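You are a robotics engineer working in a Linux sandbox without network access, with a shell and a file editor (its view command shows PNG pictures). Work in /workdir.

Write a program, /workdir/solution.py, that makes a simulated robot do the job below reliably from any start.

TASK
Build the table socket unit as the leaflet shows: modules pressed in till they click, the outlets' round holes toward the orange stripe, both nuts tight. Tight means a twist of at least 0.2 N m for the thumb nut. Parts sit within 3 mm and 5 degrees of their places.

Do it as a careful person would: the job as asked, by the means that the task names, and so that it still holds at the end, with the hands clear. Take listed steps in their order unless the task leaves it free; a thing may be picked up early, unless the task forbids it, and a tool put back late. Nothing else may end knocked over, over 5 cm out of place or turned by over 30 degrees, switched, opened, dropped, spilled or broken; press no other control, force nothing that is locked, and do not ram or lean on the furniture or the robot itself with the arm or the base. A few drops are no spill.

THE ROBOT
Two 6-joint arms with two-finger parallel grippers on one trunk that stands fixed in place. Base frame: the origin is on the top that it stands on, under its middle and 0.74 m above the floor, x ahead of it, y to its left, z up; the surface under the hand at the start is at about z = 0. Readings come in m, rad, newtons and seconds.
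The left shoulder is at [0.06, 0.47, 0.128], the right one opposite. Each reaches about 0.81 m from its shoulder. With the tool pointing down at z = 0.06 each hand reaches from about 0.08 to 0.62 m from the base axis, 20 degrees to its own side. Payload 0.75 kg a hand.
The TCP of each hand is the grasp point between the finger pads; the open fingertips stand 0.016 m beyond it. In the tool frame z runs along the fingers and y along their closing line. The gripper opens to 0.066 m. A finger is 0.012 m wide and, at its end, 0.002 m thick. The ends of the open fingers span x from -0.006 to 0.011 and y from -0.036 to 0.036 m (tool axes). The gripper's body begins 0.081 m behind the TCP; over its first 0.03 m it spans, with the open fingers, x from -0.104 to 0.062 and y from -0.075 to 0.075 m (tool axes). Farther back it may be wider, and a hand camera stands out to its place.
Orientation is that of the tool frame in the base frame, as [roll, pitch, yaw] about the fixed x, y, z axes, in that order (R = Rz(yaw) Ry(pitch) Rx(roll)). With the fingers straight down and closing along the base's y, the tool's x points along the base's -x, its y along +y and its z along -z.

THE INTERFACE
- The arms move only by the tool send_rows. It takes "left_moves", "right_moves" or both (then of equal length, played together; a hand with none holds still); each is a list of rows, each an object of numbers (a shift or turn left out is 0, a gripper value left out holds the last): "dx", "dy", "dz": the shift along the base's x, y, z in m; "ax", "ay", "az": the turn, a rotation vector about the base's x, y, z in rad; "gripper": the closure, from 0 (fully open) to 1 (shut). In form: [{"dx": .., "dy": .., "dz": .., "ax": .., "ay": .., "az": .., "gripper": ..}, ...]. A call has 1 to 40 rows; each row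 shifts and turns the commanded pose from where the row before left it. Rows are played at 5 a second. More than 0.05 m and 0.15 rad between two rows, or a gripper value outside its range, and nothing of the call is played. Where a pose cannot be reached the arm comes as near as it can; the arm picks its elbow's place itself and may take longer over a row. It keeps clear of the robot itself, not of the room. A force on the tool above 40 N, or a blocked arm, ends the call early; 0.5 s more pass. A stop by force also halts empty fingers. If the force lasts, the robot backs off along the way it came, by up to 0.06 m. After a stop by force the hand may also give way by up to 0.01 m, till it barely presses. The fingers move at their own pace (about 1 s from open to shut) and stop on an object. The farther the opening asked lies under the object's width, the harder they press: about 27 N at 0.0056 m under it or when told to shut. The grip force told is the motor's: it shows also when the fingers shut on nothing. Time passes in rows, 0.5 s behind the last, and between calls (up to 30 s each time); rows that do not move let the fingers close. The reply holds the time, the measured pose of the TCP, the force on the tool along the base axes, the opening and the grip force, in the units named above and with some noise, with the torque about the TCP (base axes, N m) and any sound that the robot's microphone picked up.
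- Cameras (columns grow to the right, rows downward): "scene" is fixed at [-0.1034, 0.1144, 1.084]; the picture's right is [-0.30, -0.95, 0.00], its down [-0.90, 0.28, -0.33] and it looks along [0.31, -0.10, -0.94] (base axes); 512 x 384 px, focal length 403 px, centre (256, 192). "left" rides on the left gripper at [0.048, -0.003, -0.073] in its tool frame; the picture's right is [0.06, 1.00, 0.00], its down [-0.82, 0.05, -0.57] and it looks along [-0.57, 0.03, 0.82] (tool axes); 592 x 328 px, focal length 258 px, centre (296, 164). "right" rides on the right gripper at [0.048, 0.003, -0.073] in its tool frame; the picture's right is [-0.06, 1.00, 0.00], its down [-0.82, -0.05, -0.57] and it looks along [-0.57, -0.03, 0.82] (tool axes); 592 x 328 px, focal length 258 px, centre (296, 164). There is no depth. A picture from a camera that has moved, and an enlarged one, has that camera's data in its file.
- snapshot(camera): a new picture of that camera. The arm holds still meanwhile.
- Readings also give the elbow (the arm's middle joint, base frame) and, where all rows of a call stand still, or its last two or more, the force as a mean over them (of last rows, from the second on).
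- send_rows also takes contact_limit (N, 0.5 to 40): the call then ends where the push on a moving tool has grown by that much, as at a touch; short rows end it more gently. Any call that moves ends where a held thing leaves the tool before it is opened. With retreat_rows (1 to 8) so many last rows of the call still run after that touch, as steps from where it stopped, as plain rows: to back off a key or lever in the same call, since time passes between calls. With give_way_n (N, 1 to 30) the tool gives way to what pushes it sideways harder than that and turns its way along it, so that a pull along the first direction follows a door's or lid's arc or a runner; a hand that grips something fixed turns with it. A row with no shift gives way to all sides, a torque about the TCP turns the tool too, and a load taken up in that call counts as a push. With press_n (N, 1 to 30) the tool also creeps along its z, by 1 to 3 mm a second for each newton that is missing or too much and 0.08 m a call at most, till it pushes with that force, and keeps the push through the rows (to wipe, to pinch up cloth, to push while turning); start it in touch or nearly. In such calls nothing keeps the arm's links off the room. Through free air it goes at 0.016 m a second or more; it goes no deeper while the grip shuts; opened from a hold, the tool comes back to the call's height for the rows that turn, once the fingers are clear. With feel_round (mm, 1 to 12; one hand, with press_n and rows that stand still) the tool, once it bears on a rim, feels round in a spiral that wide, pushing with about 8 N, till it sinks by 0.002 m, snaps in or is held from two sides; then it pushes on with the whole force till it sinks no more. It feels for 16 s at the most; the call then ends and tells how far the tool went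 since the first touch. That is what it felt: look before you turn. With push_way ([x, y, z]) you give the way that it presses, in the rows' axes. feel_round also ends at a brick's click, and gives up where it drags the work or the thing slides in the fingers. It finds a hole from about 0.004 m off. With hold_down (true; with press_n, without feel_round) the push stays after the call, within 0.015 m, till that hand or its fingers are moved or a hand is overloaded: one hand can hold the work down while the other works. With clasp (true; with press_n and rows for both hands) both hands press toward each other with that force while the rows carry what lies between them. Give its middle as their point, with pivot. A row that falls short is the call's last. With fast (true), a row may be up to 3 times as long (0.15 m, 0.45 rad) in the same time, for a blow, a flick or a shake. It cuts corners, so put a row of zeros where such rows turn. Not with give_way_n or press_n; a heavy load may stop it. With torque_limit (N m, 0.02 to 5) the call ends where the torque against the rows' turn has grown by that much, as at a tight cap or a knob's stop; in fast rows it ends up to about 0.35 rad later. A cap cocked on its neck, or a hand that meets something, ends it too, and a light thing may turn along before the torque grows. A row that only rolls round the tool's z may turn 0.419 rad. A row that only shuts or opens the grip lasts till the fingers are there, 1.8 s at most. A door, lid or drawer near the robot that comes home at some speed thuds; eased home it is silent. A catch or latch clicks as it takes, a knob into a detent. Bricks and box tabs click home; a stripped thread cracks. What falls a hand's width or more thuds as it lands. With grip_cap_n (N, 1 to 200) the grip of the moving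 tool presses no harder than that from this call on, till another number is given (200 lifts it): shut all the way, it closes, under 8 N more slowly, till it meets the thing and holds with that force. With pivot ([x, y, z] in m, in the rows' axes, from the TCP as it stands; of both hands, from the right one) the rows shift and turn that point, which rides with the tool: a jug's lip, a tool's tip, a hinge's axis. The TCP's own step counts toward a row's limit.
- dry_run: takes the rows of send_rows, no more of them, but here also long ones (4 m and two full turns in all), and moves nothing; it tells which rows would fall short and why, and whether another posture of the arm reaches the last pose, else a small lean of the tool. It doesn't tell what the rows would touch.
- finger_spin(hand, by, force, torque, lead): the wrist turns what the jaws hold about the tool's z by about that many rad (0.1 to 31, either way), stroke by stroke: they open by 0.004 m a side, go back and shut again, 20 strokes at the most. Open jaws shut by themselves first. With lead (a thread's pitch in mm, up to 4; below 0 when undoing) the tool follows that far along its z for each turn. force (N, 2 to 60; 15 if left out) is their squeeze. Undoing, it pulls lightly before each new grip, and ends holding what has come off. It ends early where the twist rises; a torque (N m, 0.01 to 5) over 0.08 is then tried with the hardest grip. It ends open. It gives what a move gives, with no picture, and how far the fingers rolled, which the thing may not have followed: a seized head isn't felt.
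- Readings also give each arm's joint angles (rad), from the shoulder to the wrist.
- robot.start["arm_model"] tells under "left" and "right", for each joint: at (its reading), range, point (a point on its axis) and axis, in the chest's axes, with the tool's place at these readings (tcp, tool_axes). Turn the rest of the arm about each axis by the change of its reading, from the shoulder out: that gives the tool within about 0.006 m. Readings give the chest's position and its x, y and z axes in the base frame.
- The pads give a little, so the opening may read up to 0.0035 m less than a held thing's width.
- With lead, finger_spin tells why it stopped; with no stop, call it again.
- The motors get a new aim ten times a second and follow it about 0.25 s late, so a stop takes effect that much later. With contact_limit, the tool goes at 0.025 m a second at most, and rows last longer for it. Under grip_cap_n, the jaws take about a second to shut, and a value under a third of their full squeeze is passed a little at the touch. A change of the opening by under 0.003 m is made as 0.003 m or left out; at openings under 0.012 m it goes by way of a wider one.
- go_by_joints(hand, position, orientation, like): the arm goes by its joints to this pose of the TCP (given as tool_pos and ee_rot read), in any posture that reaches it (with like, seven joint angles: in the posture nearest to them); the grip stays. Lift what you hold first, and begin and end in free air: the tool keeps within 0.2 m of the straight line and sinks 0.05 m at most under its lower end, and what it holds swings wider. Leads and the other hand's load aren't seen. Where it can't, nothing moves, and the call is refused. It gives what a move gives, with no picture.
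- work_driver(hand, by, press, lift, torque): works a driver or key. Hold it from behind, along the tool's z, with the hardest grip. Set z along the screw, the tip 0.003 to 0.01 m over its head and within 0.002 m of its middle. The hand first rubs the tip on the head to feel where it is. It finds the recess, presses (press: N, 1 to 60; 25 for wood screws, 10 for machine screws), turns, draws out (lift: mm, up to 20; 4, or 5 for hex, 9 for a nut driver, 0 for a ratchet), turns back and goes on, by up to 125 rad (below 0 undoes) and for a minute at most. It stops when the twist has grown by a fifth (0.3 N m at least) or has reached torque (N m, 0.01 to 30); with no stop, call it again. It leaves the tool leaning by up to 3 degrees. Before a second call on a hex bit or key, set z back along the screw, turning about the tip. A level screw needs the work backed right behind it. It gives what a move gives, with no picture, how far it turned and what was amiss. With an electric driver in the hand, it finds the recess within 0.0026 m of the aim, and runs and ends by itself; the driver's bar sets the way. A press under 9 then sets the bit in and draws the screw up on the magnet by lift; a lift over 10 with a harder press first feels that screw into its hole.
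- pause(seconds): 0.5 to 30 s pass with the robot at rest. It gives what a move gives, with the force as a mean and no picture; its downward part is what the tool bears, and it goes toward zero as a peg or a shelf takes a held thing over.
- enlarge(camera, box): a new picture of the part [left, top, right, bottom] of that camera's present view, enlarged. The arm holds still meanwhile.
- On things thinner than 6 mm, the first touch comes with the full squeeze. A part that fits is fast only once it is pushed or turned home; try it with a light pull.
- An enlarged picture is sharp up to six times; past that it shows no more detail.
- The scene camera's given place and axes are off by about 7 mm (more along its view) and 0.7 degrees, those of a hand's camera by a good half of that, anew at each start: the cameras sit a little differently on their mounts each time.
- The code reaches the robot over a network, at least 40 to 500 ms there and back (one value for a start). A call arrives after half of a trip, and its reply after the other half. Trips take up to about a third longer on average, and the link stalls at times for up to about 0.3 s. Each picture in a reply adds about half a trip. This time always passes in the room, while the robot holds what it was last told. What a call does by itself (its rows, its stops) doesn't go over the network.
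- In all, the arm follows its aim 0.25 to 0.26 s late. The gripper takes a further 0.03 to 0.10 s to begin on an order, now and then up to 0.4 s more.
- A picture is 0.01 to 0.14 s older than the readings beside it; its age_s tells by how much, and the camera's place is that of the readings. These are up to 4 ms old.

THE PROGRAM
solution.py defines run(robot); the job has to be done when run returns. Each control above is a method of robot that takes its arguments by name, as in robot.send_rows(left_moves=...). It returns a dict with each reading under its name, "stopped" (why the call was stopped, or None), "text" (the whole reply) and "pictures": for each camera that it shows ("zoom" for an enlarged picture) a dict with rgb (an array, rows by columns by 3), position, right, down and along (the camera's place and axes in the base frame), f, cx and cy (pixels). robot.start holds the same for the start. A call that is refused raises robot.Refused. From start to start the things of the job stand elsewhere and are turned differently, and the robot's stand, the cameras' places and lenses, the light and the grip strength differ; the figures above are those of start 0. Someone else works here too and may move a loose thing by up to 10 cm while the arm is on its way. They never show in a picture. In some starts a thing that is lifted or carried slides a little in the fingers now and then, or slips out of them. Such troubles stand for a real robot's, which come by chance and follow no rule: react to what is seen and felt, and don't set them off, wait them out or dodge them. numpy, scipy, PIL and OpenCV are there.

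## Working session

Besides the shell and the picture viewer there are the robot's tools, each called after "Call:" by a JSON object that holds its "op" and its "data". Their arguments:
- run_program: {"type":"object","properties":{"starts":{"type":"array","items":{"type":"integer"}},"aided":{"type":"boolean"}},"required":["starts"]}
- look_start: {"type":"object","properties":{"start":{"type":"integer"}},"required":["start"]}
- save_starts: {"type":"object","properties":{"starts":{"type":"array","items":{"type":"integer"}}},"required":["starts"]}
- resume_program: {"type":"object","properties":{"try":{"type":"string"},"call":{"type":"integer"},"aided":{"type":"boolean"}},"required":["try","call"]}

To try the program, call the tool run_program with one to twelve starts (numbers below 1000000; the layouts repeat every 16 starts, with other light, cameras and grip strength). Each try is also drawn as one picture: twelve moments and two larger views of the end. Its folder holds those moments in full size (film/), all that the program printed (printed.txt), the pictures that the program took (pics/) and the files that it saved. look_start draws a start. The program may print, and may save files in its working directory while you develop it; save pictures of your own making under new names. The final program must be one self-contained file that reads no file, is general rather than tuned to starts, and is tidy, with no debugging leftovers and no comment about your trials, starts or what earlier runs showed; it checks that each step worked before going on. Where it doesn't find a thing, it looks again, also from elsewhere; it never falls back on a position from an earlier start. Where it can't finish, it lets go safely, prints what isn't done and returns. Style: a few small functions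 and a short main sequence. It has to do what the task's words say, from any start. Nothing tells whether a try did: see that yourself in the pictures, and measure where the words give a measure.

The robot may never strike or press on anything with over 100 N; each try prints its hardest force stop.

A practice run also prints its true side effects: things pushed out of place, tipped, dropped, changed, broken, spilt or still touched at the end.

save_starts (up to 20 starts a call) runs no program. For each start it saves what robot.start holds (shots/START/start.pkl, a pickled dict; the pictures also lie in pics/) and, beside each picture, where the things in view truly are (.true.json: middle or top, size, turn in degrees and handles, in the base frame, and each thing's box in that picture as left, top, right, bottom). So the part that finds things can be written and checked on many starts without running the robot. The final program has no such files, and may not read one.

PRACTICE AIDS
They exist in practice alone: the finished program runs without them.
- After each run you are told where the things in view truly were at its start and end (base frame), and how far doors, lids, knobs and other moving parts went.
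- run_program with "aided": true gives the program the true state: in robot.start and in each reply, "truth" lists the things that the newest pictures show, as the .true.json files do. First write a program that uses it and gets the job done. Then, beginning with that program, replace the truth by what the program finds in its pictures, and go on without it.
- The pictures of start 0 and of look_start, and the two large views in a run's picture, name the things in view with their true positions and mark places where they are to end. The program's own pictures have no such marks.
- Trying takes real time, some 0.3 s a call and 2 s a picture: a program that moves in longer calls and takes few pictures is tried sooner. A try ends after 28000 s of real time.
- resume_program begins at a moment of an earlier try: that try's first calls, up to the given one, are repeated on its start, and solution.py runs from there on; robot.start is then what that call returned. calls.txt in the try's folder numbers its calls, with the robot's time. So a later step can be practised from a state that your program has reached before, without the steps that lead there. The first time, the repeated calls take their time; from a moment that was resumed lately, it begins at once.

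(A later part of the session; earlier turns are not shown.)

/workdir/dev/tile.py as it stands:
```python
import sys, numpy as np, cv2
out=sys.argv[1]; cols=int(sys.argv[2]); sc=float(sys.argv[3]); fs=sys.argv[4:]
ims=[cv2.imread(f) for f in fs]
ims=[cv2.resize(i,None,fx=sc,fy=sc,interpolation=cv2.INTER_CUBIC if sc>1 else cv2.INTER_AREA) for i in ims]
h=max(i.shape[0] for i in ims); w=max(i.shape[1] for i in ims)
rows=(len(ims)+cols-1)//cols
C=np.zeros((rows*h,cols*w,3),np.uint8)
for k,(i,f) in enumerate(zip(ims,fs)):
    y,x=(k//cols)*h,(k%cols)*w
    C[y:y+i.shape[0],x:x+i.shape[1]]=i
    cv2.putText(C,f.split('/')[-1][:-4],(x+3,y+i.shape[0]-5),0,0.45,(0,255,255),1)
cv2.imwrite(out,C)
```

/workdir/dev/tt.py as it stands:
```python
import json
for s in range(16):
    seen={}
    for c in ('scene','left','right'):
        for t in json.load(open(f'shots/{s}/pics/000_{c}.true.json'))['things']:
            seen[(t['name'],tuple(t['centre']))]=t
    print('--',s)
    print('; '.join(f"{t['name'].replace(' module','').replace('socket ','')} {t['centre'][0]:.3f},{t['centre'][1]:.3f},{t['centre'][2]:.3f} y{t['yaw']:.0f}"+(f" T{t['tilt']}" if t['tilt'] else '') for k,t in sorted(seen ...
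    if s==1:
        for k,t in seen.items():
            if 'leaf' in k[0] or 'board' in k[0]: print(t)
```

View /workdir/start0/pics/000_scene.png

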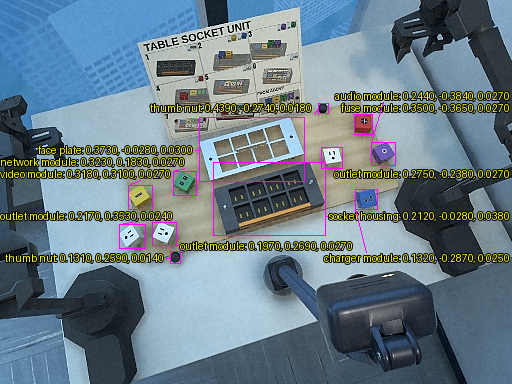

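```bash
cd /workdir && python dev/tt.py; ls runs/005_start1 runs/005_start1/pics runs/006_start1/pics runs/009_start1/pics; python -c "
import pickle,numpy as np
s=pickle.load(open('shots/0/start.pkl','rb'))
print(s.keys()); 
for h in ('left','right'):
    print(s['arm_model'][h])
print(s['text'])
print({k:v for k,v in s['pictures']['left'].items() if k!='rgb'})
"; cat shots/0/pics/000_scene.true.json | head -c 2500
```

```text
-- 0
audio 0.244,-0.384,0.027 y99; charger 0.132,-0.287,0.025 y176 T23; face plate 0.373,-0.028,0.030 y-90; fuse 0.350,-0.365,0.027 y158; network 0.323,0.183,0.027 y-136; outlet 0.197,0.269,0.027 y-39; outlet 0.217,0.353,0.024 y-162 T16; outlet 0.275,-0.238,0.027 y-98; housing 0.212,-0.028,0.038 y-90; thumb nut 0.131,0.259,0.014 y167 T28; thumb nut 0.439,-0.274,0.018 y-166; video 0.318,0.310,0.027 y109
-- 1
audio 0.332,-0.298,0.027 y113; charger 0.449,-0.305,0.027 y69; face plate 0.423,0.022,0.030 y-90; fuse 0.220,-0.251,0.027 y-9; network 0.325,0.232,0.027 y-104; outlet 0.252,0.215,0.027 y115; outlet 0.325,-0.188,0.027 y-98; outlet 0.432,0.320,0.027 y67; housing 0.262,0.022,0.038 y-90; kit board 0.340,0.022,0.009 y-90; unit leaflet 0.616,0.045,0.133 y-89; thumb nut 0.345,0.367,0.018 y105; thumb nut 0.468,-0.201,0.018 y53; video 0.278,0.401,0.025 y-75 T19
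{'name': 'socket kit board', 'centre': [0.34, 0.022, 0.009], 'size': [0.74, 0.3, 0.017], 'yaw': -90.0, 'tilt': 0, 'foot_top_z': [0.0, 0.017], 'box': [231, 0, 592, 158]}
{'name': 'socket unit leaflet', 'centre': [0.616, 0.045, 0.133], 'size': [0.42, 0.193, 0.265], 'yaw': -89.0, 'tilt': 0, 'foot_top_z': [0.0, 0.265], 'box': [341, 168, 592, 328]}
-- 2
audio 0.342,-0.344,0.027 y102; charger 0.177,-0.193,0.023 y97 T15; face plate 0.421,0.024,0.030 y-89; fuse 0.202,-0.345,0.027 y174; network 0.351,0.236,0.027 y110; outlet 0.233,0.230,0.027 y-5; outlet 0.365,-0.161,0.027 y153; outlet 0.469,0.297,0.027 y126; housing 0.260,0.020,0.038 y-89; kit board 0.338,0.022,0.009 y-89; unit leaflet 0.623,0.000,0.133 y-90; thumb nut 0.400,0.380,0.018 y42; thumb nut 0.457,-0.275,0.018 y-3; video 0.206,0.345,0.027 y-124
-- 3
audio 0.319,-0.250,0.027 y131; charger 0.174,-0.240,0.023 y-94 T17; face plate 0.423,0.022,0.030 y-90; fuse 0.309,-0.338,0.027 y-14; network 0.310,0.224,0.027 y-77; outlet 0.320,0.383,0.027 y136; outlet 0.410,-0.173,0.027 y178; outlet 0.438,0.316,0.027 y74; housing 0.191,0.014,0.036 y-83 T5; kit board 0.340,0.022,0.009 y-90; unit leaflet 0.615,0.029,0.133 y-89; thumb nut 0.442,-0.230,0.018 y2; thumb nut 0.499,0.286,0.014 y26 T29; video 0.249,0.302,0.027 y-90
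-- 4
audio 0.271,-0.365,0.023 y-96 T17; charger 0.194,-0.331,0.027 y-130; face plate 0.423,0.022,0.030 y-90; fuse 0.181,-0.257,0.025 y31 T16; network 0.408,0.220,0.027 y-171; outlet 0.237,0.406,0.024 y-81 T16; outlet 0.333,0.385,0.027 y0; outlet 0.450,-0.162,0.027 y-20; housing 0.220,0.022,0.038 y-77; kit board 0.340,0.022,0.009 y-90; unit leaflet 0.607,-0.032,0.133 y-91; thumb nut 0.428,-0.329,0.018 y150; thumb nut 0.445,0.333,0.018 y89; video 0.196,0.329,0.027 y22
-- 5
audio 0.372,-0.359,0.025 y-163 T16; charger 0.429,-0.226,0.027 y-175; face plate 0.423,0.022,0.030 y-90; fuse 0.251,-0.172,0.027 y91; network 0.349,0.198,0.027 y176; outlet 0.224,0.402,0.025 y-176 T20; outlet 0.367,0.303,0.027 y15; outlet 0.382,-0.157,0.027 y-167; housing 0.262,0.022,0.038 y-90; kit board 0.340,0.022,0.009 y-90; unit leaflet 0.605,-0.020,0.133 y-89; thumb nut 0.377,-0.212,0.018 y-176; thumb nut 0.486,0.286,0.018 y-136; video 0.184,0.311,0.026 y-26 T19
-- 6
audio 0.273,-0.457,0.027 y75; charger 0.350,-0.416,0.027 y169; face plate 0.425,-0.091,0.030 y-90; fuse 0.273,-0.376,0.027 y-162; network 0.328,0.119,0.027 y-104; outlet 0.323,0.220,0.027 y10; outlet 0.351,-0.275,0.027 y-131; outlet 0.416,0.207,0.027 y162; housing 0.196,-0.057,0.036 y-97 T4; thumb nut 0.254,-0.278,0.018 y178; thumb nut 0.394,0.266,0.018 y-93; video 0.198,0.227,0.027 y161
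-- 7
audio 0.469,-0.237,0.027 y88; charger 0.298,-0.268,0.027 y-30; face plate 0.423,0.022,0.030 y-90; fuse 0.204,-0.342,0.027 y48; network 0.365,0.228,0.027 y12; outlet 0.210,0.302,0.027 y159; outlet 0.298,0.345,0.027 y-10; outlet 0.392,-0.192,0.027 y92; housing 0.191,0.018,0.036 y-77 T6; kit board 0.340,0.022,0.009 y-90; unit leaflet 0.611,0.065,0.133 y-89; thumb nut 0.202,-0.228,0.018 y-144; thumb nut 0.468,0.242,0.018 y180; video 0.375,0.406,0.024 y-142 T13
-- 8
audio 0.197,-0.363,0.024 y66 T21; charger 0.472,-0.206,0.027 y-111; face plate 0.423,0.022,0.030 y-90; fuse 0.191,-0.176,0.027 y-95; network 0.325,0.232,0.027 y-104; outlet 0.176,0.239,0.024 y16 T15; outlet 0.284,0.405,0.024 y114 T15; outlet 0.319,-0.174,0.027 y23; housing 0.262,0.022,0.038 y-90; kit board 0.340,0.022,0.009 y-90; unit leaflet 0.615,0.022,0.133 y-90; thumb nut 0.411,0.291,0.018 y-90; thumb nut 0.415,-0.307,0.018 y109; video 0.178,0.363,0.024 y-10 T17
-- 9
audio 0.391,-0.443,0.027 y20; charger 0.317,-0.408,0.027 y-50; face plate 0.423,-0.078,0.030 y-90; fuse 0.181,-0.373,0.025 y128 T16; outlet 0.233,0.181,0.027 y131; outlet 0.268,0.269,0.027 y-133; outlet 0.325,-0.288,0.027 y-98; housing 0.262,-0.078,0.038 y-90; kit board 0.340,-0.078,0.009 y-90; thumb nut 0.294,0.100,0.018 y3; thumb nut 0.500,-0.332,0.014 y-170 T26; video 0.173,0.275,0.023 y1 T16
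-- 10
audio 0.442,-0.221,0.027 y-114; charger 0.212,-0.204,0.027 y-116; face plate 0.413,0.001,0.030 y-92; fuse 0.286,-0.342,0.027 y72; network 0.466,0.188,0.027 y-10; outlet 0.224,0.383,0.026 y-64 T18; outlet 0.277,0.211,0.027 y-87; outlet 0.336,-0.181,0.027 y68; housing 0.252,0.005,0.038 y-92; kit board 0.330,0.003,0.009 y-92; unit leaflet 0.615,0.022,0.133 y-90; thumb nut 0.310,0.363,0.018 y100; thumb nut 0.387,-0.349,0.018 y97; video 0.177,0.279,0.025 y-55 T15
-- 11
audio 0.348,-0.299,0.027 y-133; charger 0.242,-0.266,0.027 y-16; face plate 0.423,-0.028,0.030 y-90; fuse 0.232,-0.354,0.027 y34; network 0.403,0.156,0.027 y-10; outlet 0.179,0.338,0.025 y-139 T15; outlet 0.315,-0.222,0.027 y44; outlet 0.365,0.354,0.024 y-5 T18; housing 0.262,-0.028,0.038 y-90; kit board 0.340,-0.028,0.009 y-90; unit leaflet 0.612,-0.002,0.133 y-88; thumb nut 0.297,0.328,0.018 y154; thumb nut 0.428,-0.331,0.018 y-75; video 0.437,0.293,0.027 y-138
-- 12
audio 0.393,-0.431,0.027 y125; charger 0.242,-0.285,0.027 y6; face plate 0.420,-0.070,0.030 y-89; fuse 0.474,-0.383,0.027 y87; network 0.317,0.137,0.027 y-103; outlet 0.181,0.306,0.025 y-63 T23; outlet 0.358,-0.260,0.027 y-125; outlet 0.457,0.239,0.027 y76; housing 0.259,-0.074,0.038 y-89; kit board 0.337,-0.072,0.009 y-89; unit leaflet 0.617,-0.054,0.133 y-89; thumb nut 0.388,-0.366,0.018 y128; thumb nut 0.406,0.160,0.018 y-89; video 0.210,0.118,0.027 y-5
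-- 13
audio 0.481,-0.251,0.027 y-117; charger 0.178,-0.203,0.025 y-134 T14; face plate 0.423,0.022,0.030 y-90; fuse 0.239,-0.329,0.027 y163; network 0.325,0.232,0.027 y-104; outlet 0.320,0.404,0.024 y119 T15; outlet 0.335,-0.180,0.027 y-132; outlet 0.418,0.340,0.027 y3; housing 0.190,0.097,0.036 y-77 T6; kit board 0.340,0.022,0.009 y-90; unit leaflet 0.617,0.031,0.133 y-90; thumb nut 0.248,0.384,0.018 y75; thumb nut 0.414,-0.260,0.018 y68; video 0.217,0.289,0.027 y-2
-- 14
audio 0.477,-0.284,0.027 y-54; charger 0.287,-0.274,0.027 y106; face plate 0.420,0.021,0.030 y-90; fuse 0.209,-0.321,0.027 y111; network 0.344,0.231,0.027 y174; outlet 0.237,0.232,0.027 y-6; outlet 0.321,-0.188,0.027 y-98; outlet 0.438,0.276,0.027 y-45; housing 0.229,0.037,0.038 y105; kit board 0.337,0.022,0.009 y-90; unit leaflet 0.615,0.022,0.133 y-90; thumb nut 0.223,0.400,0.014 y175 T31; thumb nut 0.385,-0.342,0.018 y106; video 0.441,0.362,0.027 y113
-- 15
audio 0.394,-0.329,0.027 y-177; charger 0.198,-0.185,0.027 y26; face plate 0.417,0.032,0.030 y-90; fuse 0.199,-0.313,0.027 y160; network 0.407,0.218,0.027 y180; outlet 0.202,0.338,0.027 y-91; outlet 0.369,0.329,0.027 y1; outlet 0.421,-0.176,0.027 y79; housing 0.197,0.040,0.036 y-130 T2; kit board 0.334,0.031,0.009 y-90; unit leaflet 0.606,-0.019,0.133 y-91; thumb nut 0.446,0.338,0.018 y24; thumb nut 0.447,-0.268,0.018 y-72; video 0.318,0.410,0.025 y-174 T20
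runs/005_start1:
calls.txt
film
film.png
log.pkl
pics
printed.txt
solution.py

runs/005_start1/pics:
000_left.json
000_left.png
000_right.json
000_right.png
000_scene.json
000_scene.png
002_left.json
002_left.png
008_left.json
008_left.png
011_left.json
011_left.png
014_left.json
014_left.png
017_left.json
017_left.png
019_left.json
019_left.png
023_left.json
023_left.png
025_left.json
025_left.png
029_left.json
029_left.png
031_left.json
031_left.png
034_left.json
034_left.png
037_left.json
037_left.png
040_left.json
040_left.png
042_left.json
042_left.png
046_left.json
046_left.png
049_left.json
049_left.png
053_left.json
053_left.png
056_left.json
056_left.png
059_left.json
059_left.png
063_left.json
063_left.png
068_left.json
068_left.png
072_left.json
072_left.png
077_left.json
077_left.png
081_right.json
081_right.png
085_right.json
085_right.png
088_right.json
088_right.png
091_right.json
091_right.png
095_right.json
095_right.png
098_right.json
098_right.png
102_right.json
102_right.png
105_right.json
105_right.png
108_right.json
108_right.png
110_right.json
110_right.png
112_right.json
112_right.png
115_right.json
115_right.png
117_right.json
117_right.png
119_right.json
119_right.png

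runs/006_start1/pics:
000_left.json
000_left.png
000_right.json
000_right.png
000_scene.json
000_scene.png
006_left.json
006_left.png
007_zoom.json
007_zoom.png
009_left.json
009_left.png
010_zoom.json
010_zoom.png
012_left.json
012_left.png
013_zoom.json
013_zoom.png
015_left.json
015_left.png
016_zoom.json
016_zoom.png
019_left.json
019_left.png
020_zoom.json
020_zoom.png
028_right.json
028_right.png
029_zoom.json
029_zoom.png
031_right.json
031_right.png
032_zoom.json
032_zoom.png
035_right.json
035_right.png
036_zoom.json
036_zoom.png
038_right.json
038_right.png
039_zoom.json
039_zoom.png
041_right.json
041_right.png
042_zoom.json
042_zoom.png
047_left.json
047_left.png
048_zoom.json
048_zoom.png
050_left.json
050_left.png
051_zoom.json
051_zoom.png
054_left.json
054_left.png
055_zoom.json
055_zoom.png
058_left.json
058_left.png
059_zoom.json
059_zoom.png
062_left.json
062_left.png
063_zoom.json
063_zoom.png
065_left.json
065_left.png
066_zoom.json
066_zoom.png
070_left.json
070_left.png
071_zoom.json
071_zoom.png
073_left.json
073_left.png
074_zoom.json
074_zoom.png
077_left.json
077_left.png
078_zoom.json
078_zoom.png
080_left.json
080_left.png
081_zoom.json
081_zoom.png
083_left.json
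083_left.png
084_zoom.json
084_zoom.png
087_left.json
087_left.png
088_zoom.json
088_zoom.png

runs/009_start1/pics:
000_left.json
000_left.png
000_right.json
000_right.png
000_scene.json
000_scene.png
002_right.json
002_right.png
003_zoom.json
003_zoom.png
005_left.json
005_left.png
006_zoom.json
006_zoom.png
009_right.json
009_right.png
010_zoom.json
010_zoom.png
012_left.json
012_left.png
013_zoom.json
013_zoom.png
016_right.json
016_right.png
017_zoom.json
017_zoom.png
019_left.json
019_left.png
020_zoom.json
020_zoom.png
022_left.json
022_left.png
023_zoom.json
023_zoom.png
026_right.json
026_right.png
027_zoom.json
027_zoom.png
dict_keys(['stopped', 'text', 'clock', 'left_tool_pos', 'left_ee_rot', 'left_ft_force', 'left_wrist_torque', 'left_width', 'left_gripper_force', 'left_joint angles', 'left_elbow', 'right_tool_pos', 'right_ee_rot', 'right_ft_force', 'right_wrist_torque', 'right_width', 'right_gripper_force', 'right_joint angles', 'right_elbow', 'chest position', 'chest axes', 'pictures', 'arm_model'])
{'at': [-0.00192, -0.06615, 0.0, 1.73067, 0.00052, 1.49051, -0.00297], 'range': [[-3.05433, 3.05433], [-1.81514, 1.22173], [0.0, 0.0], [0.03491, 3.10669], [-3.05433, 3.05433], [-1.8326, 2.19911], [-3.05433, 3.05433]], 'point': [[0.06, 0.47, -0.048], [0.06, 0.47, 0.0], [0.06, 0.47, 0.0], [0.0996, 0.4701, 0.3033], [0.2987, 0.4705, 0.2846], [0.3983, 0.4707, 0.2752], [0.3969, 0.4706, 0.1705]], 'axis': [[0.0, 0.0, -1.0], [-0.002, 1.0, 0.0], [0.0, 0.0, 0.0], [-0.002, 1.0, 0.0], [-0.9956, -0.0019, 0.0936], [-0.002, 1.0, -0.0006], [0.0134, 0.0006, 0.9999]], 'slides': [False, False, False, False, False, False, False], 'tcp': [0.3957, 0.4705, 0.0755], 'tool_axes': [[-0.9999, 0.0001, 0.0126], [0.0001, 1.0, -0.0006], [-0.0126, -0.0006, -0.9999]]}
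{'at': [0.19967, -0.12706, 0.0, 1.39312, -0.00244, 1.8881, 0.19827], 'range': [[-3.05433, 3.05433], [-1.81514, 1.22173], [0.0, 0.0], [0.03491, 3.10669], [-3.05433, 3.05433], [-1.8326, 2.19911], [-3.05433, 3.05433]], 'point': [[0.06, -0.47, -0.048], [0.06, -0.47, 0.0], [0.06, -0.47, 0.0], [0.0806, -0.4658, 0.3052], [0.2676, -0.428, 0.3652], [0.3611, -0.409, 0.3952], [0.3599, -0.4095, 0.2904]], 'axis': [[0.0, 0.0, 1.0], [-0.1984, 0.9801, 0.0], [0.0, 0.0, 0.0], [-0.1984, 0.9801, 0.0], [0.935, 0.1892, 0.3], [-0.1977, 0.9803, -0.0023], [-0.0119, -0.0048, -0.9999]], 'slides': [False, False, False, False, False, False, False], 'tcp': [0.3588, -0.41, 0.1954], 'tool_axes': [[-0.9999, 0.0001, 0.0111], [0.0001, 1.0, -0.0048], [-0.0111, -0.0048, -0.9999]]}
clock: 0.0
left_tool_pos: [0.3956, 0.4704, 0.2034]
left_ee_rot: [-3.142, -0.012, -3.141]
left_ft_force: [1.1, 0.1, 0.4]
left_wrist_torque: [0.0, -0.01, 0.02]
left_width: 0.0659
left_gripper_force: 0.1
left_joint angles: [-0.002, -0.066, 0.0, 1.731, 0.0, 1.491, -0.003]
left_elbow: [0.1001, 0.4698, 0.4311]
right_tool_pos: [0.3587, -0.4102, 0.3234]
right_ee_rot: [-3.136, -0.011, 3.141]
right_ft_force: [0.7, 0.7, 0.2]
right_wrist_torque: [0.0, -0.01, 0.03]
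right_width: 0.0659
right_gripper_force: 0.1
right_joint angles: [0.199, -0.127, 0.0, 1.393, -0.002, 1.888, 0.199]
right_elbow: [0.0809, -0.4659, 0.433]
chest position: [0.0, -0.0, 0.1279]
chest axes: [[1.0, -0.0002, 0.0], [0.0002, 1.0, 0.0], [0.0, 0.0, 1.0]]
{'position': array([0.3487, 0.4674, 0.2773]), 'right': array([-5.980e-02,  9.982e-01,  8.000e-04]), 'down': array([0.8239, 0.0489, 0.5646]), 'along': array([ 0.5636,  0.0344, -0.8253]), 'f': 257.9, 'cx': 296.0, 'cy': 164.0, 'age_s': 0.127}
{"time_s": 0.0, "things": [{"name": "socket housing", "centre": [0.212, -0.028, 0.038], "size": [0.28, 0.125, 0.057], "yaw": -90.0, "tilt": 0, "foot_top_z": [0.009, 0.066], "box": [213, 162, 325, 235]}, {"name": "face plate", "centre": [0.373, -0.028, 0.03], "size": [0.28, 0.125, 0.026], "yaw": -90.0, "tilt": 0, "foot_top_z": [0.017, 0.043], "box": [199, 117, 304, 181]}, {"name": "fuse module", "centre": [0.35, -0.365, 0.027], "size": [0.045, 0.045, 0.036], "yaw": 158.0, "tilt": 0, "foot_top_z": [0.009, 0.045], "box": [354, 114, 372, 134]}, {"name": "outlet module", "centre": [0.197, 0.269, 0.027], "size": [0.045, 0.045, 0.036], "yaw": -39.0, "tilt": 0, "foot_top_z": [0.009, 0.045], "box": [152, 222, 176, 245]}, {"name": "outlet module", "centre": [0.275, -0.238, 0.027], "size": [0.045, 0.045, 0.036], "yaw": -98.0, "tilt": 0, "foot_top_z": [0.009, 0.045], "box": [321, 147, 342, 168]}, {"name": "outlet module", "centre": [0.217, 0.353, 0.024], "size": [0.045, 0.045, 0.036], "yaw": -162.0, "tilt": 16, "foot_top_z": [-0.001, 0.05], "box": [119, 224, 145, 248]}, {"name": "charger module", "centre": [0.132, -0.287, 0.025], "size": [0.045, 0.045, 0.036], "yaw": 176.0, "tilt": 23, "foot_top_z": [-0.001, 0.051], "box": [355, 189, 377, 209]}, {"name": "video module", "centre": [0.318, 0.31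, 0.027], "size": [0.045, 0.045, 0.036], "yaw": 109.0, "tilt": 0, "foot_top_z": [0.009, 0.045], "box": [128, 185, 152, 209]}, {"name": "network module", "centre": [0.323, 0.183, 0.027], "size": [0.045, 0.045, 0.036], "yaw": -136.0, "tilt": 0, "foot_top_z": [0.009, 0.045], "box": [173, 171, 196, 195]}, {"name": "audio module", "centre": [0.244, -0.384, 0.027], "size": [0.045, 0.045, 0.036], "yaw": 99.0, "tilt": 0, "foot_top_z": [0.009, 0.045], "box": [371, 142, 395, 165]}, {"name": "thumb nut", "centre": [0.131, 0.259, 0.014], "size": [0.027, 0.027, 0.018], "yaw": 167.0, "tilt": 28, "foot_top_z": [-0.001, 0.029], "box": [170, 251, 180, 263]}, {"name": "thumb nut", "centre": [0.439, -0.274, 0.018], "size": [0.027, 0.027, 0.018], "yaw": -166.0, "tilt": 0, "foot_top_z": [0.009, 0.027], "box": [318, 103, 328, 113]}]}
```

```bash
cd /workdir && python dev/tile.py dev/a.png 3 1 runs/005_start1/pics/008_left.png runs/005_start1/pics/017_left.png runs/005_start1/pics/029_left.png runs/005_start1/pics/046_left.png runs/005_start1/pics/059_left.png runs/005_start1/pics/072_left.png runs/006_start1/pics/047_left.png runs/006_start1/pics/058_left.png runs/006_start1/pics/070_left.png runs/006_start1/pics/077_left.png runs/009_start1/pics/012_left.png runs/009_start1/pics/013_zoom.png
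```

```text
(no output)
```

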